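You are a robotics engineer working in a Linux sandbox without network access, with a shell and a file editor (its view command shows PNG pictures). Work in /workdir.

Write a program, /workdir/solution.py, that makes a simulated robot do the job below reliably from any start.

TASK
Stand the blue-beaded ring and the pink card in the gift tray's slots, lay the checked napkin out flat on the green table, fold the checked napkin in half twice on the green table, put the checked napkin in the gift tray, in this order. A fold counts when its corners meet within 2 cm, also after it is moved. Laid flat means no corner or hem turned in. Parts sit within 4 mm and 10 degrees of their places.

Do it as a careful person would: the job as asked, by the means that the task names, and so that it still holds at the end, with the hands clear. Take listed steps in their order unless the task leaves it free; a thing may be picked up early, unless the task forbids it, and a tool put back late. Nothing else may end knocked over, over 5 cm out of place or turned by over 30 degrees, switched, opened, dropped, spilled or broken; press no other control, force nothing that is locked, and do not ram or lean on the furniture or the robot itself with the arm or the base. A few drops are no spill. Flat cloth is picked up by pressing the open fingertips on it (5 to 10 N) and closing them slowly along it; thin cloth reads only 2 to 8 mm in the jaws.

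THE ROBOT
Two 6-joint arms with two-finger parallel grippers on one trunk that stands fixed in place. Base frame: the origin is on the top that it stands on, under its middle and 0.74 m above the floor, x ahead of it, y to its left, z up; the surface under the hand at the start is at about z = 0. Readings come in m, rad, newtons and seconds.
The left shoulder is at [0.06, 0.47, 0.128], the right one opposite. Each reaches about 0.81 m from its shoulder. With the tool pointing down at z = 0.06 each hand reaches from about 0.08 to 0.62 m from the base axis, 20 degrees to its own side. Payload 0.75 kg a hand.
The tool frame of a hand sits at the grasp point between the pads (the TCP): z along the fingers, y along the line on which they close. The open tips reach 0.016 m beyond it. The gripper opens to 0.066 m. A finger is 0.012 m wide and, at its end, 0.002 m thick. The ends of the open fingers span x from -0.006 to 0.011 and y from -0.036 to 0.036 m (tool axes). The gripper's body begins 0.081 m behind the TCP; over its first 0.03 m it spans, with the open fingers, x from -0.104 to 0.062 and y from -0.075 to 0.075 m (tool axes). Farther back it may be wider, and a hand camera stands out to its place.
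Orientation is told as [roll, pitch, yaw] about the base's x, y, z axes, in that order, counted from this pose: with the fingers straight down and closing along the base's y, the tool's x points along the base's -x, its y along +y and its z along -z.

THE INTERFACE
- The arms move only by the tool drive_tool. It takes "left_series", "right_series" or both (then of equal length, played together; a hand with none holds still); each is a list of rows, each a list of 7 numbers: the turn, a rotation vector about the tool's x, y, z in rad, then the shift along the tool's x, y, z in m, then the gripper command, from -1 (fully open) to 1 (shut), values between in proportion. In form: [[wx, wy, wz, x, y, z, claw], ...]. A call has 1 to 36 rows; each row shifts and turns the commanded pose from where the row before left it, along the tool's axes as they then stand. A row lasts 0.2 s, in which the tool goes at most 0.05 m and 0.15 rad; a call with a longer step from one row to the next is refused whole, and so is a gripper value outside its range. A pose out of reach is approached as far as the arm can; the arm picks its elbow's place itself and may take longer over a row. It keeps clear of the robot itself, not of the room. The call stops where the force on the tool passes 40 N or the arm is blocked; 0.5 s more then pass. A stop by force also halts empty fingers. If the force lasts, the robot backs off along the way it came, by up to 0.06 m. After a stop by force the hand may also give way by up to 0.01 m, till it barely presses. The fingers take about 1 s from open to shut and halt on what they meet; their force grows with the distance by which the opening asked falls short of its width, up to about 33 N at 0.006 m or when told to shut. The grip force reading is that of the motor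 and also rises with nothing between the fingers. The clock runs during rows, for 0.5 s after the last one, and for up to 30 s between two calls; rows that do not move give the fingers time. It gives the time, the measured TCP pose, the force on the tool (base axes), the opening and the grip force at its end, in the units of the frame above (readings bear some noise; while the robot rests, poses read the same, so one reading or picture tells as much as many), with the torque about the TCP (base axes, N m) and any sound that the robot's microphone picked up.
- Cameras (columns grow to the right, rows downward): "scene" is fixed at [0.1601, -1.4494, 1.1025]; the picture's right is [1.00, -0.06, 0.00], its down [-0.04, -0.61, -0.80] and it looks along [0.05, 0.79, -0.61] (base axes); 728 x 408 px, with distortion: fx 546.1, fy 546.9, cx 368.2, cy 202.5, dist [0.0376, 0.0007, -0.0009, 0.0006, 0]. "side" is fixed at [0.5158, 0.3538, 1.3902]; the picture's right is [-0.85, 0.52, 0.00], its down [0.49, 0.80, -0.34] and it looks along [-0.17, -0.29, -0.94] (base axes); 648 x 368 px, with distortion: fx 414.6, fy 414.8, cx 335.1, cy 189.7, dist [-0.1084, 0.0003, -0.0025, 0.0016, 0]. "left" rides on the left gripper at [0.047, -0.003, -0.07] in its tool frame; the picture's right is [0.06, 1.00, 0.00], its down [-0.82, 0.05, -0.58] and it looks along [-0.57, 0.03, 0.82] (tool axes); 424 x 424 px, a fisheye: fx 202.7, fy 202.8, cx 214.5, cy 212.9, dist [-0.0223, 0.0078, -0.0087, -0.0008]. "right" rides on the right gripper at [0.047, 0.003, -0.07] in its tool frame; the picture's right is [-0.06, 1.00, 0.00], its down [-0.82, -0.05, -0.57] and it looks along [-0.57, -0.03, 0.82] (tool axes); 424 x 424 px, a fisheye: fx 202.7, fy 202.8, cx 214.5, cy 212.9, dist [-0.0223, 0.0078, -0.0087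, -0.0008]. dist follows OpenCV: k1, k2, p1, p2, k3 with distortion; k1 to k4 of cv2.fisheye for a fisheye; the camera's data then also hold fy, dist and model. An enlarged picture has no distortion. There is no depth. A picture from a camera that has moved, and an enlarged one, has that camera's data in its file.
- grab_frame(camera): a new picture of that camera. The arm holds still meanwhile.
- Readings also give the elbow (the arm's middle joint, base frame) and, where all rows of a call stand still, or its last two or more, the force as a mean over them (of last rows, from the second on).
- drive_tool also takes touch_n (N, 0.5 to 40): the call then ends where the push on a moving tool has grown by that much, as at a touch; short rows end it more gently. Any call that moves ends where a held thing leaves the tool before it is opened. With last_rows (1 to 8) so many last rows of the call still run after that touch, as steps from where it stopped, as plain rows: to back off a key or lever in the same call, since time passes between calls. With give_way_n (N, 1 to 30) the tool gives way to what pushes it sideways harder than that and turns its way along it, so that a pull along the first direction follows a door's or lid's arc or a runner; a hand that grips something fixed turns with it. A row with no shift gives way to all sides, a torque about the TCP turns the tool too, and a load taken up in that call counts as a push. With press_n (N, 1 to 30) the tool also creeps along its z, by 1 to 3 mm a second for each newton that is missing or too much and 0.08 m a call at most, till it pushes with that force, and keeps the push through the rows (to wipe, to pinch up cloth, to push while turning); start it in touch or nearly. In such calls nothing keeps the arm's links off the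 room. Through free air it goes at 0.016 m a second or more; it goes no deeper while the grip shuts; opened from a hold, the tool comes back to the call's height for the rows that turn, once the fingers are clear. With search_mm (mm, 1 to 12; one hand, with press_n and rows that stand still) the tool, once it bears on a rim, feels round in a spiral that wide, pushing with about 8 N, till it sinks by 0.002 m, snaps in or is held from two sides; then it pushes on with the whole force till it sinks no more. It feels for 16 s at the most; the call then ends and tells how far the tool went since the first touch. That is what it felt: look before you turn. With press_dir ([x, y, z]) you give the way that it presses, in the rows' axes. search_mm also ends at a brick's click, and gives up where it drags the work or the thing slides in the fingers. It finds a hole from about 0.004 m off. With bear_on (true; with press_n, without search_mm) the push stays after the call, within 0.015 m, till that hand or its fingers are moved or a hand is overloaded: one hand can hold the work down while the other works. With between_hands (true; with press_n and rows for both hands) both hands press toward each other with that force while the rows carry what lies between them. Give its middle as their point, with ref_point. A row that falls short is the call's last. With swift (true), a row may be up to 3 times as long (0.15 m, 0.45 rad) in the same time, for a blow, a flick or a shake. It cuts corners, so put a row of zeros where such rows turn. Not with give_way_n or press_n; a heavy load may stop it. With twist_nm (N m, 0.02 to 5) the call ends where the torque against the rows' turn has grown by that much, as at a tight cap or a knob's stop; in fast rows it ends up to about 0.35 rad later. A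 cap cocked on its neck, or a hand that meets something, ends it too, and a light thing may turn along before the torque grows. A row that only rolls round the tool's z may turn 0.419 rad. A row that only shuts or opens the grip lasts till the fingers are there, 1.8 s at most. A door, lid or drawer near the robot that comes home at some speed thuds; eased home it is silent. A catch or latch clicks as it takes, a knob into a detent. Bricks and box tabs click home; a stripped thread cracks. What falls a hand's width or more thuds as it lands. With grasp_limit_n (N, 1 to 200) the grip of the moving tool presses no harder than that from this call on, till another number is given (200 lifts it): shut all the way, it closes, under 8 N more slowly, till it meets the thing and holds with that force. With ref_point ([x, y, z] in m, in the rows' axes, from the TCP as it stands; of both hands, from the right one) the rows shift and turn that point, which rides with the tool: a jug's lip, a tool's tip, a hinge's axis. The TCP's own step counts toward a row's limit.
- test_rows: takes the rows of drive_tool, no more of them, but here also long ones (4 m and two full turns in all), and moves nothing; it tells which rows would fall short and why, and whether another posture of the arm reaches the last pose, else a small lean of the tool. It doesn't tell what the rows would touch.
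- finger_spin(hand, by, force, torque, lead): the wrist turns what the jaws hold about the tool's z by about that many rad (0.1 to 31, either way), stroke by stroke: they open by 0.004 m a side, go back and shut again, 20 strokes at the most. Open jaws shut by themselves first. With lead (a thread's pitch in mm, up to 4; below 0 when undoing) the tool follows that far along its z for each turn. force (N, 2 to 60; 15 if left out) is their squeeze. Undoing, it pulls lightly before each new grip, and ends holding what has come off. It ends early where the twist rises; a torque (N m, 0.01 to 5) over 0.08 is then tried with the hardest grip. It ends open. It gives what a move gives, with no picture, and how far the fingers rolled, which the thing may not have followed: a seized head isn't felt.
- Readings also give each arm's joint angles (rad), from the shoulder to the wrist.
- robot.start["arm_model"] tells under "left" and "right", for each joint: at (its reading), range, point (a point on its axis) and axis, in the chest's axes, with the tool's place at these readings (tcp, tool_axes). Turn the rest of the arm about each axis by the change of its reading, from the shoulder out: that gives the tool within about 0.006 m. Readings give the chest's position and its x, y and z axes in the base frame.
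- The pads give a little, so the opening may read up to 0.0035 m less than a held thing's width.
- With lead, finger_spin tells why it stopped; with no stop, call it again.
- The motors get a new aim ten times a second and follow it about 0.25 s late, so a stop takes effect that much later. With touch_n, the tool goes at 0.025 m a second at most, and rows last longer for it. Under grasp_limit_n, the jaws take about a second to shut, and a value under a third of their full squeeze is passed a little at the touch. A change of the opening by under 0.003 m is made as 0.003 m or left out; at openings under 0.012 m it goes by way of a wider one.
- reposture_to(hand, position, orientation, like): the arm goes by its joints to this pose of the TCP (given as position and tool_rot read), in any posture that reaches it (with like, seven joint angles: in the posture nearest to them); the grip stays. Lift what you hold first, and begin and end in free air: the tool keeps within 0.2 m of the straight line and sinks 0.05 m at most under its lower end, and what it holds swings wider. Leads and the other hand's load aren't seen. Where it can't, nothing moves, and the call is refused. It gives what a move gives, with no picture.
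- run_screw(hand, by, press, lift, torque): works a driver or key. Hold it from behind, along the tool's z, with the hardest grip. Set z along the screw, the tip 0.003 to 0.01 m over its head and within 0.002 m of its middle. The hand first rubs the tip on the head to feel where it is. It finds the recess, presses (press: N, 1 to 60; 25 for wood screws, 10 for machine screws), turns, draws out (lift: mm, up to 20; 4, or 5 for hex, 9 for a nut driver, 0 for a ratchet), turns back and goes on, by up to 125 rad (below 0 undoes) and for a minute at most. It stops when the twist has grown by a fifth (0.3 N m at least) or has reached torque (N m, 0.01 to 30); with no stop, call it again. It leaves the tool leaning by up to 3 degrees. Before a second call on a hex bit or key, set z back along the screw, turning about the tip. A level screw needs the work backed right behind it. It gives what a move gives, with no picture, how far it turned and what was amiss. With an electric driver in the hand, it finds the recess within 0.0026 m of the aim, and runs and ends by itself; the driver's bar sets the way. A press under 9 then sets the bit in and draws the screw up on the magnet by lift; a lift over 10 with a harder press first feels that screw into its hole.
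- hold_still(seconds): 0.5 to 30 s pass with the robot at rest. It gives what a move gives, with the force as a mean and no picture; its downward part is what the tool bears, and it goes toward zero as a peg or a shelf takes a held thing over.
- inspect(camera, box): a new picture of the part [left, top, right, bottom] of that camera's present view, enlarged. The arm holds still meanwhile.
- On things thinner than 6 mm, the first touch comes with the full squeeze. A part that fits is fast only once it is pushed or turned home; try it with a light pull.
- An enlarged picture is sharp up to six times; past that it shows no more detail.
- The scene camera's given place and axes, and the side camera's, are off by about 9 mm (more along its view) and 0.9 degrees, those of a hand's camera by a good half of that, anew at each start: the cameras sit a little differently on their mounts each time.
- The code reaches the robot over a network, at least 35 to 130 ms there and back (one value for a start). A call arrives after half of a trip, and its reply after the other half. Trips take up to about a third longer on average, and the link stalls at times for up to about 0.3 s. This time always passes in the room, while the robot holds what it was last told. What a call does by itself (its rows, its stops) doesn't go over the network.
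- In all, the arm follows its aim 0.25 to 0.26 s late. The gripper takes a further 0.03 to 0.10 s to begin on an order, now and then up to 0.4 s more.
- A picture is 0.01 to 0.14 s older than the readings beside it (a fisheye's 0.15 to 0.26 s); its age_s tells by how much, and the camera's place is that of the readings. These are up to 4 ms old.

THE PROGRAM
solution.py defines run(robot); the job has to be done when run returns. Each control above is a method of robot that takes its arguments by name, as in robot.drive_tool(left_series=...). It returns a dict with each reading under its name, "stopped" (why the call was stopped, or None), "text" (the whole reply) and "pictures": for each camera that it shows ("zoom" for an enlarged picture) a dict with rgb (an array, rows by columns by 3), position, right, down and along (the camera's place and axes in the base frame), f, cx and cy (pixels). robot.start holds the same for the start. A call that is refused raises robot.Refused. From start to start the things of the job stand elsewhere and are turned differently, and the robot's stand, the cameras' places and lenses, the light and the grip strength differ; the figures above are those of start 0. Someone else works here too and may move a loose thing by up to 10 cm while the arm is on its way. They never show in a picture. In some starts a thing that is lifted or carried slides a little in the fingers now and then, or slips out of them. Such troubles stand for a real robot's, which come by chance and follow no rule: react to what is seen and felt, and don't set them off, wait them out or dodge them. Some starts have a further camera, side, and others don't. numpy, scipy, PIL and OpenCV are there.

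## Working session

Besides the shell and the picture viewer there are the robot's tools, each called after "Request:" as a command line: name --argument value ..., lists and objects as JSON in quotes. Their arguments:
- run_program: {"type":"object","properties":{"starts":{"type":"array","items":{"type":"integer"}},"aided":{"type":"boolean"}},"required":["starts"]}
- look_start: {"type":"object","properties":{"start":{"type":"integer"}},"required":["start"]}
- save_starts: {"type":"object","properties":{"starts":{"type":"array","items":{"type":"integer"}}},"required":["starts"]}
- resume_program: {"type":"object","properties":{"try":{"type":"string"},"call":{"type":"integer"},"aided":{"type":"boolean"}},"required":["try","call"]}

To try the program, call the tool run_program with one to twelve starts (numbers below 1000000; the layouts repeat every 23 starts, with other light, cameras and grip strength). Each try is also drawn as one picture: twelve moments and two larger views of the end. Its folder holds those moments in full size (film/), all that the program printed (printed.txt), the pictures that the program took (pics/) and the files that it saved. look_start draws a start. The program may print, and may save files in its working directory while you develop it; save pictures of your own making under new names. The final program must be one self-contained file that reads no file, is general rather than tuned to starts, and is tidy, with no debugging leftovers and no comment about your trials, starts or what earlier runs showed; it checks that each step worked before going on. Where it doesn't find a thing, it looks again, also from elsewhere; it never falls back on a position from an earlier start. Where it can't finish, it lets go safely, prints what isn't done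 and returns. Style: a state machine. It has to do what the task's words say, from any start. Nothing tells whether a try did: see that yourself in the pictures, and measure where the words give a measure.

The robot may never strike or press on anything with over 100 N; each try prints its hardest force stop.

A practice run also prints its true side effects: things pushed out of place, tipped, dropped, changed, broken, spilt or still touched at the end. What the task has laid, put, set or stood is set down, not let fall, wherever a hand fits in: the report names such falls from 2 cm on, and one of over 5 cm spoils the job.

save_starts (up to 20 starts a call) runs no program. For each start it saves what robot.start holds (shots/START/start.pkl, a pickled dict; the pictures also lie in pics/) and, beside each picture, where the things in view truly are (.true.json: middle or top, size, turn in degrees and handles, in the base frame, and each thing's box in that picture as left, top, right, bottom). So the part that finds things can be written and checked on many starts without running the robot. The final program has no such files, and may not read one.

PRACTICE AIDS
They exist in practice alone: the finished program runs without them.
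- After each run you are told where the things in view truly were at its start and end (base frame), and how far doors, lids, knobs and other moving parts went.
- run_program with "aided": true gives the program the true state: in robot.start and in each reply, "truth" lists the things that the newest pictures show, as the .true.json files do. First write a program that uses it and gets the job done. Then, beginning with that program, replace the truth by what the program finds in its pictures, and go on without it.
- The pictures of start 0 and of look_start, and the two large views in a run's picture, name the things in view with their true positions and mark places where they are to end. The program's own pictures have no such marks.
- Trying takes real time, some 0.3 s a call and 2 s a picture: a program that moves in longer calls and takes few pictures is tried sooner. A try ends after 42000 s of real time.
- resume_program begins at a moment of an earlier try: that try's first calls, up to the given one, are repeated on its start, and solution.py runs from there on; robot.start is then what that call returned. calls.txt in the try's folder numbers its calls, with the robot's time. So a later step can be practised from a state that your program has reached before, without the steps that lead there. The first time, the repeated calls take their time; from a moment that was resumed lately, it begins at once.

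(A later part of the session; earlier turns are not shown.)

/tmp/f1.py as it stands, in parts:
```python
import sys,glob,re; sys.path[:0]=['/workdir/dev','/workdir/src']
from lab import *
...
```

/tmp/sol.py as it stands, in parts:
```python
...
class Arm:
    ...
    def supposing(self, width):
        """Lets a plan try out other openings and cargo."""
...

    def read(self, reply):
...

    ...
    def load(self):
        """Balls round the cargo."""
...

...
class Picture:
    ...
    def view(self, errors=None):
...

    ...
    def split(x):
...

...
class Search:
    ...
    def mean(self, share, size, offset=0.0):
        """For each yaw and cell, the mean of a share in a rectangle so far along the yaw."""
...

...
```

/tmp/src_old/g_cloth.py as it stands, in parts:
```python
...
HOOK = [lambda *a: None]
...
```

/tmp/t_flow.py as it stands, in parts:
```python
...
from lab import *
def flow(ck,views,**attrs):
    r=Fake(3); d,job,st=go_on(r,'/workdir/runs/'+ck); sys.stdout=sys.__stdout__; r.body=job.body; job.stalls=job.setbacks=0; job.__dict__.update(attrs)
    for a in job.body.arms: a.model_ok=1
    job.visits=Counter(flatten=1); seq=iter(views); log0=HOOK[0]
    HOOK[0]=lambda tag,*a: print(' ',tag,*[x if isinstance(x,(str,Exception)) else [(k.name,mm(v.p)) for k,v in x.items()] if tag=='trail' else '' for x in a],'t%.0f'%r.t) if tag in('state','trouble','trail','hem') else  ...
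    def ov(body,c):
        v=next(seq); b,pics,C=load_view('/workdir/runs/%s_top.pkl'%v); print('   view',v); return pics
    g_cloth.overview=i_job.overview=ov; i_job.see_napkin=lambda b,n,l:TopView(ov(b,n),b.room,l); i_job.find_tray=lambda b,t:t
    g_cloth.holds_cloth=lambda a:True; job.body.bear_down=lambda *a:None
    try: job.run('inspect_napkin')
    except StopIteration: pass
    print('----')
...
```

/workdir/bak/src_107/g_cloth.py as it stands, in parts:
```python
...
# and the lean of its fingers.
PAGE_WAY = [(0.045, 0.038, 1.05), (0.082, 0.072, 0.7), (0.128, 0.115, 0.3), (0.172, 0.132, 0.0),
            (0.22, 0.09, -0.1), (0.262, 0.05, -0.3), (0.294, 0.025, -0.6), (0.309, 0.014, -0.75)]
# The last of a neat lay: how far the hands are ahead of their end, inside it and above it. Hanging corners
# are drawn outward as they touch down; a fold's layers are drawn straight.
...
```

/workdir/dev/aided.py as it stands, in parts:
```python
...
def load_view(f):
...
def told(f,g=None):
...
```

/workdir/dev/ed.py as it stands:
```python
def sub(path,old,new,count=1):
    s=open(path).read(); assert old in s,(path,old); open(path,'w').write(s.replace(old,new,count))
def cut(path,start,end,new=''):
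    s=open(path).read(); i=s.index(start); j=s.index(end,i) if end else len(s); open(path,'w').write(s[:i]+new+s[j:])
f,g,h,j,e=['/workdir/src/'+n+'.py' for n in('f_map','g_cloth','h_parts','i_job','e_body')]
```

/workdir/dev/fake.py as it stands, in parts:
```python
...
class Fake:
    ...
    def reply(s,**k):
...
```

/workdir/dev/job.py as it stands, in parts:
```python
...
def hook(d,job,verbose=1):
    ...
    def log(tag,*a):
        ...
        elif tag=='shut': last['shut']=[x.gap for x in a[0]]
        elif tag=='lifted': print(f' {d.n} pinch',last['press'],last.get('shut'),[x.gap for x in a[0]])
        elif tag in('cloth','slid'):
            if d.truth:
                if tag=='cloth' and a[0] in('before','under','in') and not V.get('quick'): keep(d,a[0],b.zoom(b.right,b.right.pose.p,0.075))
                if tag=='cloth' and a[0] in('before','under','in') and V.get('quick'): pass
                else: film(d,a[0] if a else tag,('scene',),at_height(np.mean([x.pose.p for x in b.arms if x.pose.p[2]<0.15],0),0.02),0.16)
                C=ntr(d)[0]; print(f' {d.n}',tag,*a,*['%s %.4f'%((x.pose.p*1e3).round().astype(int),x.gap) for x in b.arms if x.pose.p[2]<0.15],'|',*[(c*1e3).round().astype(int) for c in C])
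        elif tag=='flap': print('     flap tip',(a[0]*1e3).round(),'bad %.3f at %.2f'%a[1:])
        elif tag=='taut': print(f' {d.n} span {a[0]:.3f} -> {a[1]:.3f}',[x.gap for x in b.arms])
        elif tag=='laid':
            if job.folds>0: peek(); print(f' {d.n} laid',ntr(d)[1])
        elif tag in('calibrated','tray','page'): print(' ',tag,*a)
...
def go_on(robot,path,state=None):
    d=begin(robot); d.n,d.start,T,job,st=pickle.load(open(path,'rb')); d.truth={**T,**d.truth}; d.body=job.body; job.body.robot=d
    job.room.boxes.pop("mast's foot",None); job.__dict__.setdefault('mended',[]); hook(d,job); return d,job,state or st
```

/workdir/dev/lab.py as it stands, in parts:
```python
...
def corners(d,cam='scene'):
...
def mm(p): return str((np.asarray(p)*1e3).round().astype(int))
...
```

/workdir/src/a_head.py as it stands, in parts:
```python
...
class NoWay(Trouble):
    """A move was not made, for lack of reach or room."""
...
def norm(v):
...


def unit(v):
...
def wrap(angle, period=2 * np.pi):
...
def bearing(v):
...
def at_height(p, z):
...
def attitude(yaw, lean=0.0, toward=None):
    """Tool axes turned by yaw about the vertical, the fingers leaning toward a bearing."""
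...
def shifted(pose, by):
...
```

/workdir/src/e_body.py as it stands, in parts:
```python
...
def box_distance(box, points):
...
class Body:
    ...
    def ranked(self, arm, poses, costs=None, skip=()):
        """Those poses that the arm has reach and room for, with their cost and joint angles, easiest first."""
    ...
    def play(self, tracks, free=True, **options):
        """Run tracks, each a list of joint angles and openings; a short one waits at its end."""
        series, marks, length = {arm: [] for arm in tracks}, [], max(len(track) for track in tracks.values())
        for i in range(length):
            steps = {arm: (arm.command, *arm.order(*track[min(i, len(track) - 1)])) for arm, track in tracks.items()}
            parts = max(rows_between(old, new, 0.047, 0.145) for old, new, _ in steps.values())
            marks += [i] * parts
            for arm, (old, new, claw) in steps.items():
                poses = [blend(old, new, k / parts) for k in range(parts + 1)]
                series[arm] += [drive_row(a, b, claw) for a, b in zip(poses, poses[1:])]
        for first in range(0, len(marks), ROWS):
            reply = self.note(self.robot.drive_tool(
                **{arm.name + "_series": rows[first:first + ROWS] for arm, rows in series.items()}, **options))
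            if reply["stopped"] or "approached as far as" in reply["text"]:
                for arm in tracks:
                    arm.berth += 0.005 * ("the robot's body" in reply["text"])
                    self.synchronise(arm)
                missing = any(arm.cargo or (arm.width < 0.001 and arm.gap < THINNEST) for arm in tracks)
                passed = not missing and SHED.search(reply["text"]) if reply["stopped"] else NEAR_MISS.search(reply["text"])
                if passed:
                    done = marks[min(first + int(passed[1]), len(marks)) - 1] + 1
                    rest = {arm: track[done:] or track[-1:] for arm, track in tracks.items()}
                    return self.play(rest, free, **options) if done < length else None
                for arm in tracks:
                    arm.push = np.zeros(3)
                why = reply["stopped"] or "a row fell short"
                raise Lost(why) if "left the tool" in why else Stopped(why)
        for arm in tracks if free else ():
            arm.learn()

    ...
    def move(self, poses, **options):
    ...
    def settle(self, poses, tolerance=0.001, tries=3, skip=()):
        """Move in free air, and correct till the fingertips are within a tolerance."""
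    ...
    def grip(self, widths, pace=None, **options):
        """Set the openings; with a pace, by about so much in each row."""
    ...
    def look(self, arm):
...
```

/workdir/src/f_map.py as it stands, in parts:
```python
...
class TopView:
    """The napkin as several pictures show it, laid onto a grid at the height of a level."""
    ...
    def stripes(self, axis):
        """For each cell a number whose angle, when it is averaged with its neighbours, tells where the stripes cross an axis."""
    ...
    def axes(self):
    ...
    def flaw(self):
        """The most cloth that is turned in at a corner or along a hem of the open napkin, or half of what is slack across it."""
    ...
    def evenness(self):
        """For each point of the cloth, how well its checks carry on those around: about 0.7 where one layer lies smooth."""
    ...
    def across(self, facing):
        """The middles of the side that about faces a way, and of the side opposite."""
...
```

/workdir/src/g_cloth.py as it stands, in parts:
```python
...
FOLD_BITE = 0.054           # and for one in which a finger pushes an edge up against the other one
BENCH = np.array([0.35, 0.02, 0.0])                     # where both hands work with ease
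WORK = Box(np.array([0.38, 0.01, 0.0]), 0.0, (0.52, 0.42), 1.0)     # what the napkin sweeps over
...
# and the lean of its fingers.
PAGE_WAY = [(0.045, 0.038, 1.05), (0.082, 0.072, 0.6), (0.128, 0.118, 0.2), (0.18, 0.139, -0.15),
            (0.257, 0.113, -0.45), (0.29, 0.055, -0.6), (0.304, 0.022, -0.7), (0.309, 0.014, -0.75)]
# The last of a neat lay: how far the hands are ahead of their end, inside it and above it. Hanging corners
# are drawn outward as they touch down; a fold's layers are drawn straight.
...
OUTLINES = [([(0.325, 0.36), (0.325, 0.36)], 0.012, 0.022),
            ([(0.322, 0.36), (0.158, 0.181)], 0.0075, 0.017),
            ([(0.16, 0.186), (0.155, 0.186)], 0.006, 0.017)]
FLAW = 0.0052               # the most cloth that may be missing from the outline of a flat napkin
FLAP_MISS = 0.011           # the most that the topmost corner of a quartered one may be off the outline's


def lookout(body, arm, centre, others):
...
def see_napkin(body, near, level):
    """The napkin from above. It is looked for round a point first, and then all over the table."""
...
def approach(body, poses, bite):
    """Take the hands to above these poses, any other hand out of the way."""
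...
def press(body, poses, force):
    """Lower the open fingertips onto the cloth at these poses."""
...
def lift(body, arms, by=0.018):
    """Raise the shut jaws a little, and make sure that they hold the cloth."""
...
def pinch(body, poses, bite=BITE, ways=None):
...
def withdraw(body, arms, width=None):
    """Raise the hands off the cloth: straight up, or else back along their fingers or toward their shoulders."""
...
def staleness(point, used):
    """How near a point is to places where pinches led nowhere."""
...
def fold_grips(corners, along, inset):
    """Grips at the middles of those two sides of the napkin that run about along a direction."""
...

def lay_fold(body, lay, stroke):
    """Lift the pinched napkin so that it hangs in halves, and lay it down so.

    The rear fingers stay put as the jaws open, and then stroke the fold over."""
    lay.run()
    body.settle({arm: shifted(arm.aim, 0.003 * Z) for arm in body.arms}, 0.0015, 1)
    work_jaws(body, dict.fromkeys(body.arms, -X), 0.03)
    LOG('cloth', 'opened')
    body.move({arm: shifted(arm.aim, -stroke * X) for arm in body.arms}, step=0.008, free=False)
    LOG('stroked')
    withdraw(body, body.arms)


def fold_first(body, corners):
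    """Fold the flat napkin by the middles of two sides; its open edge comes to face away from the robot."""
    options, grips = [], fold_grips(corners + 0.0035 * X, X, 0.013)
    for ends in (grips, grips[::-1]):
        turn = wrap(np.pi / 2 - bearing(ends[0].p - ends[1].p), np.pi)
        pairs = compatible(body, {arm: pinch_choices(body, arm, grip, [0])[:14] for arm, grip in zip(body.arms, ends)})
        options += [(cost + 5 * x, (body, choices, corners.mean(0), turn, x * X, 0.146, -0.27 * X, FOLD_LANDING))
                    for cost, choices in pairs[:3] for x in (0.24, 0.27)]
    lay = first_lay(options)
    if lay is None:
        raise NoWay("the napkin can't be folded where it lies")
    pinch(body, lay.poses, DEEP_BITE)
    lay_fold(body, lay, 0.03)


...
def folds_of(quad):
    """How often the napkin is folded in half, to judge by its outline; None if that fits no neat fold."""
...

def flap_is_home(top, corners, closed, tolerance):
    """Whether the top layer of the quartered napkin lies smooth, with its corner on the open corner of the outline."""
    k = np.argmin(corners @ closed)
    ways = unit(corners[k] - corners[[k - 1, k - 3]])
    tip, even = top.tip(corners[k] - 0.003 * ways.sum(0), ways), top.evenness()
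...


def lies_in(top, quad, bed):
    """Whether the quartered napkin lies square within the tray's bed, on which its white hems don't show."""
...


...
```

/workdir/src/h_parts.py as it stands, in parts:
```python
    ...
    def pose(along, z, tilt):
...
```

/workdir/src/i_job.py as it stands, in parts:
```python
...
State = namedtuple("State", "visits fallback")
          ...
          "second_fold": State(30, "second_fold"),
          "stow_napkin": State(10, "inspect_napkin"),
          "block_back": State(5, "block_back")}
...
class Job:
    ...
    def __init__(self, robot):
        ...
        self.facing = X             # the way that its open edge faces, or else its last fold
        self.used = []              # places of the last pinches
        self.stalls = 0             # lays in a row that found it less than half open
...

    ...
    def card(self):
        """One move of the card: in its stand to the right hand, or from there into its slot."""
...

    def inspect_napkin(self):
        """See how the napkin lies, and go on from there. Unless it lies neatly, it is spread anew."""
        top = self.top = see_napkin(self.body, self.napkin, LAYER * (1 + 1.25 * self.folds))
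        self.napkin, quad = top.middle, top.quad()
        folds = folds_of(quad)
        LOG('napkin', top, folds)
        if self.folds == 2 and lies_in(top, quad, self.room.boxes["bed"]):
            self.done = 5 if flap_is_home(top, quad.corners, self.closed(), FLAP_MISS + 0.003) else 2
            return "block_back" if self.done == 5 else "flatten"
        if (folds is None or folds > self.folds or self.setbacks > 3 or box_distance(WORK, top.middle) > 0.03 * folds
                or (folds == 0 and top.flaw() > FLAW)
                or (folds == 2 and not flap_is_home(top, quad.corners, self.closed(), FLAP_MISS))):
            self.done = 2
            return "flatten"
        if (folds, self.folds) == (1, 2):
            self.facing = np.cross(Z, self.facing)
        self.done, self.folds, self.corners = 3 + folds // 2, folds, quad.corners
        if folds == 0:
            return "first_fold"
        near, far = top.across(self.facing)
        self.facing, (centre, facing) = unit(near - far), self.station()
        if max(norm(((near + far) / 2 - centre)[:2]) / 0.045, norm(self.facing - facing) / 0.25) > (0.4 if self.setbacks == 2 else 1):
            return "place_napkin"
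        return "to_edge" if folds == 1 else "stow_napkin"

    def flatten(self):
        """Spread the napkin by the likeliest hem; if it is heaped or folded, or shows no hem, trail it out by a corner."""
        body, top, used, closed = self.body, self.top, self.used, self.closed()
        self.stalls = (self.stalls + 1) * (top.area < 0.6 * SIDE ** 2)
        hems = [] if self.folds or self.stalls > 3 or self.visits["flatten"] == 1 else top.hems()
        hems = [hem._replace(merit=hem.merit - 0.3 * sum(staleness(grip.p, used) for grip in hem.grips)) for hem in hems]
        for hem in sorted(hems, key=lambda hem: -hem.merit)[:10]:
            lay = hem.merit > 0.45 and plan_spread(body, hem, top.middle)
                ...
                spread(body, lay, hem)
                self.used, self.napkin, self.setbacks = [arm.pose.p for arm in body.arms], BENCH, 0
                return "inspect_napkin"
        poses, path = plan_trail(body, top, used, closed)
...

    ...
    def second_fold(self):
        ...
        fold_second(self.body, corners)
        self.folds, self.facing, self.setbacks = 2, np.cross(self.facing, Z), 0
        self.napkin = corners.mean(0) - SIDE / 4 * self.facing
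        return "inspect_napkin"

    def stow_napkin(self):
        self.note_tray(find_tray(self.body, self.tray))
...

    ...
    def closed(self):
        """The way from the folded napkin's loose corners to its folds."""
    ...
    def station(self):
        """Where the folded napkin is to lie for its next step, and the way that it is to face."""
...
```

```bash
cd /workdir && cat > /tmp/e2.py <<'EOF'
import sys; sys.path[:0]=['/workdir/dev']
from ed import *
sub(e,"return self.play(rest, free, **options) if done < length else None","return self.play(rest, free, **options) if done < length or reply[\"stopped\"] else None")
# ---- 3: way of the second fold
cut(g,'PAGE_WAY = [','# The last of a neat lay','''PAGE_WAY = [(0.045, 0.038, 1.05), (0.082, 0.072, 0.7), (0.128, 0.115, 0.3), (0.172, 0.132, 0.0),
            (0.22, 0.09, -0.1), (0.263, 0.05, -0.3), (0.298, 0.025, -0.6), (0.314, 0.014, -0.75)]
''')
sub(g,"([(0.322, 0.36), (0.158, 0.181)], 0.0075, 0.017)","([(0.322, 0.36), (0.158, 0.181)], 0.0095, 0.017)")
sub(g,'''off the outline's
''','''off the outline's
RUMPLED = 0.016             # the largest share of its top layer on which the checks may be out of step
''')
# ---- 2: centring of the first fold
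sub(g,'''def lay_fold(body''','''def on_middle_stripe(body, arm, pose):
    """A pinch under the hand, shifted along its jaws onto the middle of the nearest white stripe."""
    top = TopView([body.look(arm)], body.room, LAYER, pose.p, (0.13, 0.13))
    axis = max(top.axes(), key=lambda axis: abs(axis @ pose.R[:, 1]))
    blue = top.middle @ axis - np.angle(top.stripes(axis).sum()) / (2 * np.pi) * CHECKS
    LOG('stripe', arm, top, wrap(blue + CHECKS / 2 - pose.p @ axis, CHECKS) * axis)
    return shifted(pose, wrap(blue + CHECKS / 2 - pose.p @ axis, CHECKS) * axis)


def lay_fold(body''')
sub(g,"options, grips = [], fold_grips(corners + 0.0035 * X, X, 0.013)","options, grips = [], fold_grips(corners, X, 0.013)")
sub(g,'''    pinch(body, lay.poses, DEEP_BITE)
    lay_fold''','''    approach(body, lay.poses, DEEP_BITE)
    body.move({arm: shifted(pose, 0.025 * Z) for arm, pose in lay.poses.items()}, step=0.025, rest=2)
    press(body, {arm: shifted(on_middle_stripe(body, arm, pose), FOLD_SHIFT * X) for arm, pose in lay.poses.items()}, 4)
    body.grip(dict.fromkeys(body.arms, 0.0), pace=0.006)
    lift(body, body.arms)
    lay_fold''')
sub(g,'''BENCH = np.array''','''FOLD_SHIFT = 0.007          # the first fold comes even when it is pinched so far beyond the napkin's middle
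BENCH = np.array''')
EOF
python /tmp/e2.py; cat /tmp/f1.py; sed -n 1,127p src/c_picture.py
```

```text
import sys,glob,re; sys.path[:0]=['/workdir/dev','/workdir/src']
from lab import *
for run in sorted(glob.glob('/workdir/runs/09[1-9]_*')+glob.glob('/workdir/runs/10*')):
    if not os.path.exists(run+'/out.txt'): continue
    tops=sorted(glob.glob(run+'/v/*_top.pkl')); txt=open(run+'/out.txt').read()
    for n in re.findall(r'(\d+) t\d+ == first_fold',txt):
        k=[i for i,t in enumerate(tops) if int(os.path.basename(t)[:3])==int(n)]
        if not k or k[0]+1>=len(tops): continue
        b,pics,C0=load_view(tops[k[0]]); C1=pickle.load(open(tops[k[0]+1],'rb'))[2]
        b.room.boxes.pop("mast's foot",None); top=TopView(pics,b.room); q=top.quad().corners
        idx=[[i for i in np.argsort(C0[:,0]) if (C0[i,1]>C0[:,1].mean())==side] for side in(False,True)]
        s=''
        for near,far in idx:
            qn,qf=(q[norm((q-C0[i])[:,:2]).argmin()] for i in(near,far))
            ax=unit(qf-qn); ch=top.chart(); 
            s+=' | far-near %s z %2.0f %2.0f  seen-true %3.0f %3.0f len %.0f'%(mm((C1[far]-C1[near])[:2]),C1[far,2]*1e3,C1[near,2]*1e3,(qn-C0[near])@ax*1e3,(qf-C0[far])@ax*1e3,norm(C0[far]-C0[near])*1e3)
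        seg=txt[txt.index(n+' t',txt.index('== first_fold')-30 if 0 else 0):]
        seg=txt[re.search(n+r' t\d+ == first_fold',txt).start():]; m=re.search(r'pinch (.*)',seg)
        print(run[-11:].replace('_start','/'),n,'turn %3.0f'%np.degrees(bearing(C0[idx[0][1]]-C0[idx[0][0]])),s,m and m[1][:42])
from b_arm import *

# ---------------------------------------------------------------------------- pictures


class View:
    """A hand camera's lens at a pose: maps between points and pixels."""

    def __init__(self, data, pose):
        self.p, self.R = pose
        self.focal = np.array([data["f"], data.get("fy", data["f"])])
        self.centre = np.array([data["cx"], data["cy"]])
        self.fisheye = data["dist"] if data.get("model") == "fisheye" else None

    def stretch(self, angle):
        k, a = self.fisheye, np.minimum(angle * angle, 1.7)
        return 1 + a * (k[0] + a * (k[1] + a * (k[2] + a * k[3])))

    def project(self, points):
        c = (np.asarray(points, float) - self.p) @ self.R
        if self.fisheye is None:
            return c[..., :2] / np.maximum(c[..., 2:], 1e-6) * self.focal + self.centre
        angle = np.arctan2(norm(c[..., :2]), c[..., 2])
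        return unit(c[..., :2]) * (angle * self.stretch(angle))[..., None] * self.focal + self.centre

    def rays(self, pixels):
        xy = (np.asarray(pixels, float) - self.centre) / self.focal
        if self.fisheye is None:
            return unit(np.concatenate([xy, np.ones_like(xy[..., :1])], -1)) @ self.R.T
        angle = radius = norm(xy)
        for _ in range(8):
            angle = radius / self.stretch(angle)
        return np.concatenate([unit(xy) * np.sin(angle)[..., None], np.cos(angle)[..., None]], -1) @ self.R.T

    def on_level(self, pixels, z):
        """Where the pixels' rays meet the level z; far away for rays that miss it."""
        rays = self.rays(pixels)
        return self.p + rays * ((z - self.p[2]) / np.minimum(rays[..., 2], -1e-3))[..., None]


class Picture:
    """A hand camera's picture, its colours told relative to the green of the table."""

    def __init__(self, arm, data, green=None):
        self.arm, self.data, self.width = arm, data, arm.gap
        self.q = arm.joints_of(compose(camera_pose(data), inverse(arm.mount)), arm.q)
        rgb = ndimage.gaussian_filter(data["rgb"].astype(np.float32), (0.7, 0.7, 0)) + 2
        self.green = table_green(rgb) if green is None else green
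        self.rgb = rgb / self.green.astype(np.float32)
        self.light = self.rgb[..., 1]
        self.red = np.log(self.rgb[..., 0] / self.light)
        self.blue = np.log(self.rgb[..., 2] / self.light)

    def view(self, errors=None):
        return View(self.data, self.arm.camera_at(self.q, errors))

    def view_from_tool(self, errors=None):
        return View(self.data, self.arm.mount_with(self.arm.errors if errors is None else errors))

    def shows(self, pixels):
        height, width = self.light.shape
        inside = (pixels > 3).all(-1) & (pixels < [width - 4, height - 4]).all(-1)
        if self.data.get("model") == "fisheye":
            inside &= norm(pixels - [self.data["cx"], self.data["cy"]]) < 0.485 * width
        return inside


def table_green(rgb):
    rgb = rgb[::3, ::3].reshape(-1, 3)
    red, blue = np.log(rgb[:, 0] / rgb[:, 1]), np.log(rgb[:, 2] / rgb[:, 1])
    green = (rgb[:, 1] > 70) & (blue < -0.1) & (blue > -0.48) & (red > -0.25) & (red < -0.45 * blue - 0.1)
    return np.median(rgb[green if green.any() else slice(None)], axis=0)


def sample(image, pixels):
    return ndimage.map_coordinates(image, [pixels[..., 1], pixels[..., 0]], order=1, mode="nearest")


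def pixels_of(mask):
    return np.argwhere(mask)[:, ::-1].astype(float)


def blobs(mask, least):
    """The connected parts of a mask with at least so many pixels, largest first."""
    labels, count = ndimage.label(mask)
    sizes = np.bincount(labels.ravel(), minlength=count + 1)[1:]
    return [labels == i + 1 for i in np.argsort(-sizes) if sizes[i] >= least]


Outline = namedtuple("Outline", "points along outward")


def straight_outline(a, b, outward, count, trim=0.08):
    t = np.linspace(trim, 1 - trim, count)[:, None]
    return Outline(a + (b - a) * t, np.tile(unit(b - a), (count, 1)), np.tile(outward, (count, 1)))


def joined(outlines):
    return Outline(*(np.concatenate(part) for part in zip(*outlines)))


Edges = namedtuple("Edges", "pixels normals step")


def find_edges(view, outline, image, reach):
    """Next to each point of an outline, the place where the image rises most steeply outward."""
    start = view.project(outline.points)
    along = unit(view.project(outline.points + 1e-4 * outline.along) - start)
    normals = along[:, ::-1] * [-1, 1]
    normals *= np.sign(((view.project(outline.points + 1e-4 * outline.outward) - start) * normals).sum(1))[:, None]
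    offsets = np.arange(-reach - 4, reach + 4.01, 0.5)
    profile = sample(image, start[:, None] + normals[:, None] * offsets[:, None])
    rise = profile[:, 6:] - profile[:, :-6]
    rows, best = np.arange(len(start))[:, None], np.argmax(rise[:, 5:-5], axis=1)[:, None] + 5
    around = np.arange(-5, 6)
    weights = np.maximum(rise[rows, best + around] - rise[rows, best] / 2, 0)
    offset = offsets[best[:, 0] + 3] + 0.5 * (weights @ around) / np.maximum(weights.sum(1), 1e-9)
    return Edges(start + normals * offset[:, None], normals, rise[rows, best][:, 0])


def edge_misses(view, points, edges):
    return ((view.project(points) - edges.pixels) * edges.normals).sum(1)


def tempered(misses, tolerance):
    """Misses scaled down where they are far beyond a tolerance, so that strays count little in a fit."""
    return np.sign(misses) * tolerance * np.sqrt(np.log1p((misses / tolerance) ** 2))
```

```bash
cd /workdir && cat > /tmp/e3.py <<'EOF'
import sys; sys.path[:0]=['/workdir/dev']
from ed import *
cut(g,'def flap_is_home','def lies_in','''def rumple(top):
    """The middle of where the top layer of the quartered napkin is rumpled or turned in; None if it lies smooth."""
    inner = top.depth[top.mask] > 0.016
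    uneven = top.evenness()[inner] < 0.2
    LOG('rumple', uneven.mean())
    return top.cloth[inner][uneven].mean(0) if uneven.mean() > RUMPLED else None


def flap_is_home(top, corners, closed, tolerance):
    """Whether the top layer of the quartered napkin has its corner on the open corner of the outline."""
    k = np.argmin(corners @ closed)
    ways = unit(corners[k] - corners[[k - 1, k - 3]])
    tip = top.tip(corners[k] - 0.003 * ways.sum(0), ways)
    even = top.evenness()[norm(top.cloth - tip + 0.02 * ways.sum(0)) < 0.015].mean()
    LOG('flap', (tip - corners[k]) @ ways.T, even)
    return norm(tip - corners[k]) < tolerance and even > 0.15


def smooth_flap(body, middle, facing, side):
    """Stroke the top layer of the quartered napkin from its fold toward the loose corner on one side.

    The fingertips feel for the cloth first, and then pass just above it, where they catch only what stands up."""
    right, width, skip = body.right, 0.04, ["bed"]
    start, end = at_height(middle + 0.05 * facing - 0.035 * side, TOUCH + 3 * LAYER), middle + 0.08 * (side - facing)
    turns, leans = np.array(list(itertools.product((0, np.pi), (0, 0.2, -0.2, 0.4, -0.4)))).T
    poses = [Pose(start, attitude(bearing(end - start) + turn, lean)) for turn, lean in zip(turns, leans)]
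    with right.supposing(width):
        firsts = [first for _, first, q in body.ranked(right, poses, 5 * np.abs(leans), skip)
                  if body.ranked(right, [Pose(at_height(end, start[2]), first.R)], skip=skip)]
    if not firsts:
        raise NoWay("the napkin can't be smoothed where it lies")
    approach(body, {right: firsts[0]}, width)
    press(body, {right: firsts[0]}, 3)
    right.push = np.zeros(3)
    body.settle({right: Pose(at_height(start, right.pose.p[2] + 0.002), firsts[0].R)}, 0.001, 2, skip)
    body.move({right: Pose(at_height(end, right.aim.p[2]), firsts[0].R)}, step=0.012, free=False, skip=skip)
    withdraw(body, [right])


''')
cut(j,'    def inspect_napkin','    def flatten','''    def inspect_napkin(self):
        """See how the napkin lies, and go on from there. Unless it lies neatly, it is spread anew."""
        top = self.top = see_napkin(self.body, self.napkin, LAYER * (1 + 1.25 * self.folds))
        self.napkin, self.done, quad = top.middle, 2, top.quad()
        stowed = self.folds == 2 and lies_in(top, quad, self.room.boxes["bed"])
        folds = 2 if stowed else folds_of(quad)
        LOG('napkin', top, folds)
        if not stowed and (folds is None or folds > self.folds or self.setbacks > 3
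                           or box_distance(WORK, top.middle) > 0.03 * folds or (folds == 0 and top.flaw() > FLAW)):
            return "flatten"
        if (folds, self.folds) == (1, 2):
            self.facing = np.cross(Z, self.facing)
        self.done, self.folds, self.corners = 3, folds, quad.corners
        if folds == 0:
            return "first_fold"
        near, far = top.across(self.facing)
        self.facing, (centre, facing) = unit(near - far), self.station()
        off = max(norm(((near + far) / 2 - centre)[:2]) / 0.045, norm(self.facing - facing) / 0.25)
        self.rumple = rumple(top) if folds == 2 else None
        if not stowed and self.rumple is None and off > (0.4 if self.setbacks == 2 else 1):
            return "place_napkin"
        if folds == 1:
            return "to_edge"
        if self.rumple is not None or not flap_is_home(top, self.corners, self.closed(), FLAP_MISS + 0.003 * stowed):
            return "smooth_napkin" if self.strokes < 3 else "flatten"
        self.done = 4 + stowed
        return "block_back" if stowed else "stow_napkin"

''')
sub(j,'''        hems = [hem._replace(merit=hem.merit - 0.3 * sum(staleness(grip.p, used) for grip in hem.grips)) for hem in hems]
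''','''        nearly_flat = top.area > 0.8 * SIDE ** 2
        hems = [hem._replace(merit=hem.merit - 0.3 * sum(staleness(grip.p, used) for grip in hem.grips)
                             - 0.9 * nearly_flat * abs(hem.inward[1])) for hem in hems]
''')
sub(j,'''                self.used, self.napkin, self.setbacks = [arm.pose.p for arm in body.arms], BENCH, 0
''','''                self.used = used[-4:] * int(nearly_flat) + [arm.pose.p for arm in body.arms]
                self.napkin, self.setbacks = BENCH, 0
''')
sub(j,'''trail it out by a corner."""
        body, top''','''trail it out by a corner.

        A napkin that is nearly flat comes out best when it need not be turned round."""
        body, top''')
sub(j,'''        self.folds, self.facing, self.setbacks = 2, np.cross(self.facing, Z), 0
''','''        self.folds, self.facing, self.setbacks, self.strokes = 2, np.cross(self.facing, Z), 0, 0
''')
sub(j,'''    def stow_napkin(self):''','''    def smooth_napkin(self):
        """Stroke the top layer out toward its rumple, or else toward the open corner."""
        middle, side = self.corners.mean(0), np.cross(Z, self.facing)
        self.strokes += 1
        smooth_flap(self.body, middle, self.facing, side if self.rumple is None else side * np.sign((self.rumple - middle) @ side))
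        return "inspect_napkin"

    def stow_napkin(self):''')
sub(j,'''          "stow_napkin": State''','''          "smooth_napkin": State(36, "inspect_napkin"),
          "stow_napkin": State''')
sub(j,'''        self.used = []              # places''','''        self.rumple = None          # where its top layer isn't smooth
        self.strokes = 0            # that it got since its second fold
        self.used = []              # places''')
sub('/workdir/dev/job.py','''        elif tag=='flap': print('     flap tip',(a[0]*1e3).round(),'bad %.3f at %.2f'%a[1:])
''','''        elif tag=='flap': print('     flap tip',(a[0]*1e3).round(),'at %.2f'%a[1])
        elif tag=='rumple': print('     rumple %.3f'%a[0])
        elif tag=='stripe':
            print('     stripe',a[0].name,(a[2][:2]*1e3).round(1),'area %.4f'%a[1].area); cv2.imwrite(f'v/{d.n:03d}_stripe.png',cv2.resize(np.clip(a[1].rgb*[140,160,125],0,255).astype(np.uint8)[...,::-1],None,fx=4,fy=4))
''')
sub('/workdir/dev/job.py',"job.__dict__.setdefault('mended',[]);","job.__dict__.setdefault('strokes',0);")
EOF
python /tmp/e3.py && cat > /tmp/q2.py <<'EOF'
import sys; sys.path[:0]=['/workdir/dev','/workdir/src']
from lab import *
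Q=pickle.load(open('/tmp/quarters.pkl','rb')); out={}
HOOK[0]=lambda tag,*a: out.__setitem__(tag,a)
print(type(Q[0]), Q[0].keys() if isinstance(Q[0],dict) else len(Q[0]))
for r in Q:
    name,z,worst,C,top,bed,n=[r[k] for k in 'name z worst C top bed n'.split()] if isinstance(r,dict) else r
    quad=top.quad(); f=folds_of(quad); rm=rumple(top); closed=unit(at_height(quad.corners.mean(0)-C.mean(0),0))
    home=flap_is_home(top,quad.corners,closed,FLAP_MISS+0.003*bool(bed))
    print(name,n,'z',z,'worst',np.round(worst,3),'bed' if bed else '   ','folds',f,'rumple %.3f'%out['rumple'][0],'tip',mm(out['flap'][0]),'%.2f'%out['flap'][1],'HOME' if home and rm is None else '', mm(quad.sides),'%.0f'%(quad.strays*1e3),mm(quad.cuts))
EOF
python /tmp/q2.py
```

```text
<class 'tuple'> 7Traceback (most recent call last):
  File "/tmp/q2.py", line 10, in <module>
    print(name,n,'z',z,'worst',np.round(worst,3),'bed' if bed else '   ','folds',f,'rumple %.3f'%out['rumple'][0],'tip',mm(out['flap'][0]),'%.2f'%out['flap'][1],'HOME' if home and rm is None else '', mm(quad.sides),'%.0f'%(quad.strays*1e3),mm(quad.cuts))
                               ~~~~~~~~^^^^^^^^^
    return _wrapfunc(a, 'round', decimals=decimals, out=out)
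    return _wrapit(obj, method, *args, **kwds)
    result = getattr(arr, method)(*args, **kwds)
TypeError: unsupported operand type(s) for *: 'NoneType' and 'float'
```

```bash
cd /workdir && sed -i 's/np.round(worst,3)/worst/' /tmp/q2.py && python /tmp/q2.py | cut -c1-200
```

```text
<class 'tuple'> 7
073/6/165 2 z 27 worst None bed folds 2 rumple 0.114 tip [-1 -6] 0.77  [171 172 178 162] 5 [ 6 12  3  3]
073/6/177 2 z 24 worst None bed folds 2 rumple 0.017 tip [ -7 -10] 0.44  [177 174 165 169] 5 [16  5  4  2]
073/6/189 2 z 22 worst None bed folds 2 rumple 0.004 tip [-4 -3] 0.56 HOME [173 178 169 171] 5 [12  7  5  7]
074/6/167 2 z 18 worst 11 bed folds 2 rumple 0.000 tip [6 2] 0.70 HOME [175 169 177 175] 3 [11  4  3  3]
075/6/166 2 z 33 worst 17 bed folds 2 rumple 0.155 tip [-3  1] 0.34  [170 170 179 168] 2 [1 2 5 3]
076/6/179 2 z 18 worst 11 bed folds 2 rumple 0.000 tip [5 3] 0.48 HOME [172 175 178 175] 2 [ 7  6  4 12]
076/6/191 2 z 18 worst 11 bed folds 2 rumple 0.000 tip [3 1] 0.63 HOME [168 172 178 171] 2 [6 4 2 9]
076/6/211 2 z 23 worst 12 bed folds 2 rumple 0.000 tip [ 5 -1] 0.39 HOME [164 165 160 164] 3 [6 5 5 1]
077/58/359 2 z 38 worst 41 bed folds None rumple 0.258 tip [3 8] -0.24  [177 186 181 144] 7 [ 5 23  7  5]
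077/58/377 2 z 34 worst 40 bed folds None rumple 0.142 tip [-7 -9] 0.35  [179 194 174 139] 7 [ 4 27  6  7]
077/61/321 2 z 33 worst 28 bed folds 2 rumple 0.102 tip [ 1 -3] 0.77  [174 175 177 174] 3 [4 7 4 4]
077/61/333 2 z 30 worst 30 bed folds 2 rumple 0.219 tip [-5  1] 0.62  [175 174 178 172] 3 [2 8 4 5]
077/61/345 2 z 32 worst 35 bed folds 2 rumple 0.213 tip [-9  6] 0.27  [174 179 173 175] 2 [8 7 5 2]
077/61/357 2 z 32 worst 38 bed folds 2 rumple 0.248 tip [ -5 -15] 0.21  [172 178 175 174] 3 [9 8 6 1]
077/61/369 2 z 34 worst 37 bed folds 2 rumple 0.198 tip [-10   5] 0.20  [174 177 179 172] 2 [11  7  6  1]
077/61/380 2 z 33 worst 36 bed folds 2 rumple 0.158 tip [-2  3] 0.09  [174 176 178 171] 3 [9 7 6 0]
077/61/392 2 z 35 worst 37 bed folds 2 rumple 0.177 tip [-5  4] 0.14  [174 176 179 171] 2 [11  7  6  0]
077/61/404 2 z 33 worst 40 bed folds 2 rumple 0.274 tip [ -5 -15] 0.20  [166 175 181 171] 3 [11  3  7  1]
077/61/416 2 z 32 worst 39 bed folds 2 rumple 0.303 tip [ -5 -15] 0.12  [165 175 180 171] 2 [9 3 6 1]
077/61/428 2 z 31 worst 40 bed folds 2 rumple 0.390 tip [ -7 -11] 0.14  [163 176 180 171] 3 [10  2  8  1]
077/61/440 2 z 32 worst 41 bed folds 2 rumple 0.412 tip [-7 -9] 0.14  [161 175 181 171] 3 [9 2 7 2]
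077/61/451 2 z 32 worst 40 bed folds 2 rumple 0.409 tip [-7 -9] 0.14  [161 175 180 171] 4 [9 2 6 2]
077/61/463 2 z 33 worst 40 bed folds 2 rumple 0.412 tip [-7 -9] 0.14  [161 175 180 171] 3 [10  2  6  1]
077/61/475 2 z 33 worst 42 bed folds 2 rumple 0.428 tip [ -7 -12] 0.16  [163 175 181 171] 4 [10  2  6  1]
077/61/491 2 z 39 worst 36 bed folds None rumple 0.241 tip [-10  -3] 0.44  [171 162 177 173] 4 [10  5 22  4]
079/61/325 2 z 26 worst 37 bed folds 2 rumple 0.019 tip [ -9 -12] 0.55  [181 178 179 157] 3 [ 7  6 14  1]
080/61/325 2 z 24 worst 11 bed folds 2 rumple 0.000 tip [-7  0] 0.55 HOME [181 177 184 174] 3 [ 6  5  5 10]
084/61/320 2 z 23 worst 34 bed folds None rumple 0.022 tip [-1  2] 0.43  [184 185 177 188] 2 [ 7  4  6 23]
087/61/326 2 z 25 worst 17 bed folds 2 rumple 0.034 tip [-12  -2] 0.61  [181 169 185 171] 1 [ 5  3 11  3]
087/61/337 2 z 25 worst 18 bed folds 2 rumple 0.045 tip [-15   4] 0.60  [179 175 174 178] 2 [4 3 2 9]
088/61/323 2 z 17 worst 14 bed folds 2 rumple 0.001 tip [-14  -6] 0.51  [180 173 177 175] 1 [5 4 5 4]
088/61/334 2 z 18 worst 16 bed folds 2 rumple 0.000 tip [-14  -1] 0.54  [179 176 175 171] 3 [3 3 3 4]
088/61/364 2 z 25 worst 27 bed folds 2 rumple 0.000 tip [0 5] 0.25 HOME [173 165 169 164] 5 [3 9 1 2]
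089/61/323 2 z 18 worst 15 bed folds 2 rumple 0.000 tip [-4 -2] 0.50 HOME [179 174 179 172] 1 [5 4 6 3]
089/61/334 2 z 19 worst 16 bed folds 2 rumple 0.004 tip [-4  0] 0.28 HOME [177 174 176 174] 2 [3 3 4 5]
089/61/351 2 z 18 worst 15 bed folds 2 rumple 0.003 tip [-6  0] 0.36 HOME [176 168 179 176] 2 [4 4 4 6]
089/61/380 2 z 21 worst 6 bed folds 2 rumple 0.000 tip [0 2] 0.27 HOME [162 163 167 169] 2 [4 6 3 3]
090/72/448 2 z 22 worst 28 bed folds 2 rumple 0.051 tip [-11  -2] -0.02  [178 176 183 173] 2 [5 6 5 8]
090/72/459 2 z 22 worst 28 bed folds 2 rumple 0.041 tip [-13   1] 0.28  [176 173 177 176] 2 [4 5 5 4]
090/72/488 2 z 31 worst 21 bed folds None rumple 0.025 tip [-11  -2] 0.19  [159 159 170 174] 4 [ 3 16  1  4]
090/73/315 2 z 18 worst 11 bed folds 2 rumple 0.000 tip [0 2] 0.68 HOME [178 170 184 174] 2 [ 5  4  3 16]
090/73/326 2 z 17 worst 11 bed folds 2 rumple 0.000 tip [-2  3] 0.58 HOME [172 172 174 178] 2 [12  2  2  3]
090/73/355 2 z 25 worst 13 bed folds 2 rumple 0.000 tip [3 4] 0.33 HOME [165 163 163 175] 3 [8 7 2 4]
090/74/433 2 z 41 worst 32 bed folds 2 rumple 0.191 tip [7 1] 0.20  [175 173 165 171] 2 [7 6 7 1]
090/74/444 2 z 42 worst 30 bed folds 2 rumple 0.213 tip [7 4] 0.19  [173 176 174 173] 2 [4 7 5 5]
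090/74/474 2 z 27 worst 31 bed folds 2 rumple 0.000 tip [1 3] 0.25 HOME [165 161 172 174] 5 [2 2 5 7]
090/75/437 2 z 27 worst 43 bed folds None rumple 0.136 tip [ -6 -13] 0.27  [178 170 175 171] 8 [10  6  7  9]
090/75/452 2 z 20 worst None bed folds None rumple 0.136 tip [ 2 -8] 0.02  [179 209 168 170] 6 [ 4 36  1  9]
092/61/339 2 z 25 worst 24 bed folds None rumple 0.046 tip [1 2] 0.48  [179 170 177 188] 4 [ 4  6  8 28]
093/61/333 2 z 22 worst 23 bed folds 2 rumple 0.003 tip [ -1 -10] 0.37 HOME [180 172 178 174] 5 [4 4 3 5]
095/84/164 2 z 20 worst 25 bed folds 2 rumple 0.000 tip [-12   7] 0.69  [180 172 174 173] 5 [5 6 5 2]
099/95/141 2 z 33 worst 7 bed folds 2 rumple 0.247 tip [-5 -5] 0.62  [173 171 175 173] 3 [3 5 5 3]
099/95/152 2 z 27 worst 7 bed folds 2 rumple 0.218 tip [-3 -1] 0.69  [175 174 173 173] 1 [5 7 5 5]
099/95/176 2 z 39 worst 18 bed folds 2 rumple 0.239 tip [-5  2] 0.31  [165 161 166 163] 2 [5 3 3 2]
099/98/224 2 z 36 worst None bed folds 2 rumple 0.234 tip [  8 -12] 0.40  [180 178 173 171] 4 [5 7 3 1]
099/98/236 2 z 32 worst None bed folds 2 rumple 0.269 tip [ 6 -5] 0.72  [174 174 180 173] 3 [2 6 6 5]
099/98/260 2 z 28 worst None bed folds 2 rumple 0.146 tip [  0 -11] 0.25  [165 162 170 178] 4 [ 2  8  1 14]
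108/86/316 2 z 33 worst 18 bed folds 2 rumple 0.100 tip [-4 -4] 0.39  [175 170 175 172] 1 [4 5 5 5]
108/86/328 2 z 33 worst 8 bed folds 2 rumple 0.124 tip [-4 -1] 0.56  [174 172 171 174] 2 [4 5 4 3]
108/86/354 2 z 27 worst 18 bed folds 2 rumple 0.004 tip [4 4] 0.31 HOME [175 158 161 170] 4 [13  5  4  2]
108/87/401 2 z 17 worst 24 bed folds 2 rumple 0.000 tip [-12   2] 0.44 HOME [176 175 170 172] 2 [3 8 5 2]
108/87/414 2 z 16 worst 21 bed folds 2 rumple 0.004 tip [-13  -4] 0.50 HOME [170 174 177 168] 4 [2 5 5 5]
108/88/382 2 z 24 worst 24 bed folds 2 rumple 0.091 tip [-11  -6] 0.56  [176 174 173 173] 4 [5 7 3 2]
108/88/617 2 z 15 worst 16 bed folds 2 rumple 0.000 tip [ -1 -11] 0.43 HOME [176 174 180 172] 4 [3 4 7 4]
108/89/374 2 z 28 worst 20 bed folds 2 rumple 0.020 tip [ 8 -8] -0.12  [179 179 176 170] 4 [ 6 10 10  2]
108/89/385 2 z 25 worst 23 bed folds 2 rumple 0.007 tip [ -1 -15] 0.33  [171 182 180 162] 4 [ 1  9 14  1]
```

```bash
cd /workdir && cat > /tmp/t_stripe.py <<'EOF'
import sys,glob,re; sys.path[:0]=['/workdir/dev','/workdir/src']
from lab import *
out={}; HOOK[0]=lambda tag,*a: out.__setitem__(tag,a)
for run in sorted(glob.glob('/workdir/runs/108*')):
    txt=open(run+'/out.txt').read()
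    for n in re.findall(r'(\d+) t\d+ == first_fold',txt):
        b,pics,C0=load_view(run+'/v/%03d_top.pkl'%int(n)); top=TopView(pics,b.room); q=top.quad().corners; s=''
        for grip in fold_grips(q,X,0.013):
            pic=min(pics,key=lambda p:norm(p.view().p-grip.p)); b.look=lambda arm:pic
            for off in(0,0.008,-0.008):
                pose=Pose(at_height(grip.p+off*X,TOUCH),attitude(grip.across+np.pi/2)); new=on_middle_stripe(b,pic.arm,pose); s+=' %s'%mm((new.p-grip.p)[:2])
            s+=' |'
        print(run[-11:],n,s)
EOF
python /tmp/t_stripe.py; sed -i 's/job.stalls=job.setbacks=0;/job.stalls=job.setbacks=job.strokes=0;/' /tmp/t_flow.py; sed -i 's/^def flow/g_cloth.on_middle_stripe=lambda b,a,p:p\ndef flow/' /tmp/t_flow.py; python /tmp/t_flow.py 2>&1 | tr '\n' ' ' | sed 's/----/\n/g' | cut -c1-1500
```

```text
108_start85 435  [0 0] [0 0] [0 0] | [1 0] [1 0] [1 0] |
108_start86 266  [0 0] [0 0] [0 0] | [2 0] [2 0] [2 0] |
108_start87 349  [-1  0] [0 0] [-1  0] | [1 0] [2 0] [1 0] |
108_start88 332  [-1  0] [0 0] [-1  0] | [-1  0] [-1  0] [-1  0] |
108_start88 567  [1 0] [1 0] [1 0] | [2 0] [2 0] [2 0] |
108_start89 324  [1 0] [2 0] [1 0] | [1 0] [1 0] [1 0] |
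108_start90 366  [-1  0] [-1  0] [-1  0] | [0 0] [1 0] [0 0] |
  state inspect_napkin t0    view 099_start95/v/029   state flatten t0   trail [('left', '[450 393   5]')] t0   state inspect_napkin t27    view 099_start95/v/046   state flatten t27   hem  t27   state inspect_napkin t59    view 099_start95/v/065   state flatten t59   hem  t59   state inspect_napkin t89    view 099_start95/v/087   state first_fold t89   state inspect_napkin t115    view 099_start95/v/103   state place_napkin t115   state inspect_napkin t126    view 099_start95/v/113   state to_edge t126   state second_fold t143    view 099_start95/v/123   state inspect_napkin t167    view 099_start95/v/141   state smooth_napkin t167   state inspect_napkin t178    view 099_start95/v/176   state smooth_napkin t178   state inspect_napkin t190 
   state inspect_napkin t0    view 090_start78/v/310   state flatten t0   trail [('right', '[196 149   5]')] t0   state inspect_napkin t30 
   state inspect_napkin t0    view 090_start73/v/326   state place_napkin t0   state inspect_napkin t10    view 090_start73/v/355   state flatten t10   trail [('right', '[ 268 -343    5]')] t10   state inspect_napkin t38 
   state inspect_napkin t0    view 099_start95/v/176   state smooth_napkin t0 smooth_napkin: the napkin can't be smoothed where it lies   trouble the napkin can't be smoothed where it lies t0   state inspect_napkin t0 
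 
```

```bash
cd /workdir && cat > /tmp/t_nudge.py <<'EOF'
import sys,os,glob; sys.path[:0]=['/workdir/dev','/workdir/src']; os.makedirs('/tmp/dry',exist_ok=True); os.chdir('/tmp/dry')
from fake import Fake
from lab import *
import h_parts
def go(run,ck,fits):
    r=Fake(3); d,job,st=go_on(r,f'/workdir/runs/{run}/c{ck}.pkl'); sys.stdout=sys.__stdout__; r.body=b=job.body
    for a in b.arms: a.model_ok=1
    F=[pickle.load(open(f'/workdir/runs/{run}/v/{k}_fit.pkl','rb'))[7] for k in fits]; it=iter(F+F[-1:]*20)
    def measure(body,arm,name,frame,spread=None):
        f=next(it); print('  measure',name,told(f),'t%.0f'%r.t); return f
    h_parts.measure=measure; h_parts.find=lambda *a:print('  find',told(b.room.frames['stand'])); b.bear_down=lambda *a:None
    g=b.grip
    def grip(w,*a,**k):
        g(w,*a,**k)
        for arm,v in w.items(): arm.gap={0.015:0.03}.get(round(v,3),v)
        print('  grip',w.values())
    b.grip=grip; HOOK[0]=lambda *a:None; h_parts.check_cargo=lambda *a:None
    t0=time.time()
    try: print(job.card())
    except Trouble as e: print('TROUBLE',e)
    print('cpu %.0f'%(time.time()-t0),told(b.room.frames['stand']))
go('108_start85','065',['068','070'])
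go('108_start90','111',['113','115'])
EOF
python /tmp/t_nudge.py
```

```text
  measure full stand [182.6 411.5   2. ] [-0.   0.  56.7] t3
  measure full stand [180.  415.6  -0.2] [ 0. -0. 57.] t6
  measure full stand [180.  415.6  -0.2] [ 0. -0. 57.] t7
  find [218.2 474.3   0. ] [ 0.  0. 57.]
card
cpu 12 [218.2 474.3   0. ] [ 0.  0. 57.]
  measure full stand [206.2 448.8  -0.1] [-0.   0.  68.2] t7
  measure full stand [205.7 448.7   0. ] [-0.   0.  68.2] t9
  measure full stand [205.7 448.7   0. ] [-0.   0.  68.2] t14
  measure full stand [205.7 448.7   0. ] [-0.   0.  68.2] t18
  find [224.2 495.1   0. ] [ 0.   0.  68.2]
card
cpu 4 [224.2 495.1   0. ] [ 0.   0.  68.2]
```

```bash
cd /workdir && for s in runs/108_start*; do echo $s $(grep -o "\[real [0-9]*\] \[*[a-z ]*[0-9]*\]* *[0-9]* t[0-9]*" $s/out.txt | sed -n '2p;8p;16p;30p;$p' | tr '\n' ' ') $(stat -c '%y' $s/c000.pkl $s/out.txt | cut -c12-19); done; cat dev/harness.py; cat solution.py
```

```text
runs/108_start85 [real 140] 26 t34 [real 603] 114 t188 [real 1230] 211 t362 [real 2977] 325 t640 [real 6007] 555 t1182 00:11:02 01:51:30
runs/108_start86 [real 130] 26 t33 [real 662] 128 t200 [real 1610] 204 t367 [real 3278] 316 t608 [real 3709] 354 t682 00:11:03 01:14:19
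runs/108_start87 [real 136] 26 t34 [real 700] 130 t215 [real 1275] 209 t357 [real 3114] 330 t646 [real 6125] 565 t1158 00:11:02 01:54:56
runs/108_start88 [real 118] 26 t33 [real 681] 134 t209 [real 1027] 177 t292 [real 2944] 297 t559 [real 6908] 614 t1229 00:10:57 02:07:34
runs/108_start89 [real 138] 26 t35 [real 758] 132 t232 [real 1528] 207 t395 [real 3535] 337 t689 [real 6375] 562 t1187 00:11:03 01:58:52
runs/108_start90 [real 140] 26 t34 [real 629] 117 t200 [real 1177] 221 t406 [real 3100] 345 t697 [real 5977] 562 t1170 00:11:03 01:51:00
import sys,os,time,pickle,glob
sys.path.insert(0,'/workdir/src')
import numpy as np
np.set_printoptions(precision=4,suppress=True,linewidth=200)
class Dev:
    """logs calls; keeps the newest truth"""
    def __init__(s,robot,base=0):
        s._r=robot; s.start=robot.start; s.Refused=robot.Refused; s.n=base; s.truth={}; s.body=None; s.moves=[]; s.t=robot.start.get('t',0); s.t0=time.time()
        s._truth(robot.start)
    def _truth(s,r):
        for t in r.get('truth') or []: s.truth[t['name']+('_top' if 'top' in t else '')]=t
    def __getattr__(s,name):
        f=getattr(s._r,name)
        def call(**k):
            r=f(**k); s.n+=1; s._truth(r); s.t=r.get('t',s.t)
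            if 'text' in r and name not in('grab_frame','inspect'):
                std=('t','position','tool_rot','force','moment','grip_width','gripper_force','joint angles','elbow','chest position','chest axes','mean force','stops so far','hardest press of base, trunk or arm so far')
                ex=[l for l in r['text'].split('\n') if l and l.split(':')[0].replace('left_','').replace('right_','') not in std and 'joints allow' not in l]
                if ex: print('   !!',s.n,ex)
            return r
        return call
    def save(s,name,obj):
        b=s.body; b.robot=None
        pickle.dump((s.n,s.start,s.truth,b,obj),open(name+'.pkl','wb')); b.robot=s
        print('CHECKPOINT',name,'call',s.n,'t',s.t,'real',round(time.time()-s.t0))
def begin(robot):
    sys.stdout=open('out.txt','w',buffering=1)
    return Dev(robot)
def resume(robot,path):
    d=begin(robot); d.n,d.start,T,d.body,obj=pickle.load(open(path,'rb')); d.truth={**T,**d.truth}; d.body.robot=d
    return d,d.body,obj
def film(d,tag,cams=('side','scene'),at=None,half=0.25):
    import cv2
    from cam import Cam
    for c in cams:
        if c not in d.start['pictures']: continue
        C=Cam(d.start['pictures'][c]); at=np.array([0.35,0.05,0.1] if at is None else at); u=C.proj(at); h=C.f[0]*half/np.linalg.norm(at-C.p); H,W=C.rgb.shape[:2]
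        box=[int(max(0,u[0]-h*1.2)),int(max(0,u[1]-h)),int(min(W,u[0]+h*1.2)),int(min(H,u[1]+h))]
        im=d.inspect(camera=c,box=box)['pictures']['zoom']['rgb']
        os.makedirs('v',exist_ok=True); cv2.imwrite(f'v/{d.n:03d}_{tag}_{c}.png',im[...,::-1])
def keep(d,tag,pic):
    import cv2
    os.makedirs('v',exist_ok=True); cv2.imwrite(f'v/{d.n:03d}_{tag}_{pic.arm.name}.png',pic.data['rgb'][...,::-1])
import sys; sys.path[:0]=['/workdir/dev','/workdir/src']
from exp import *
TCAP[0]=1150
run=batch({s:{'quick':1} for s in range(200)},70)
```

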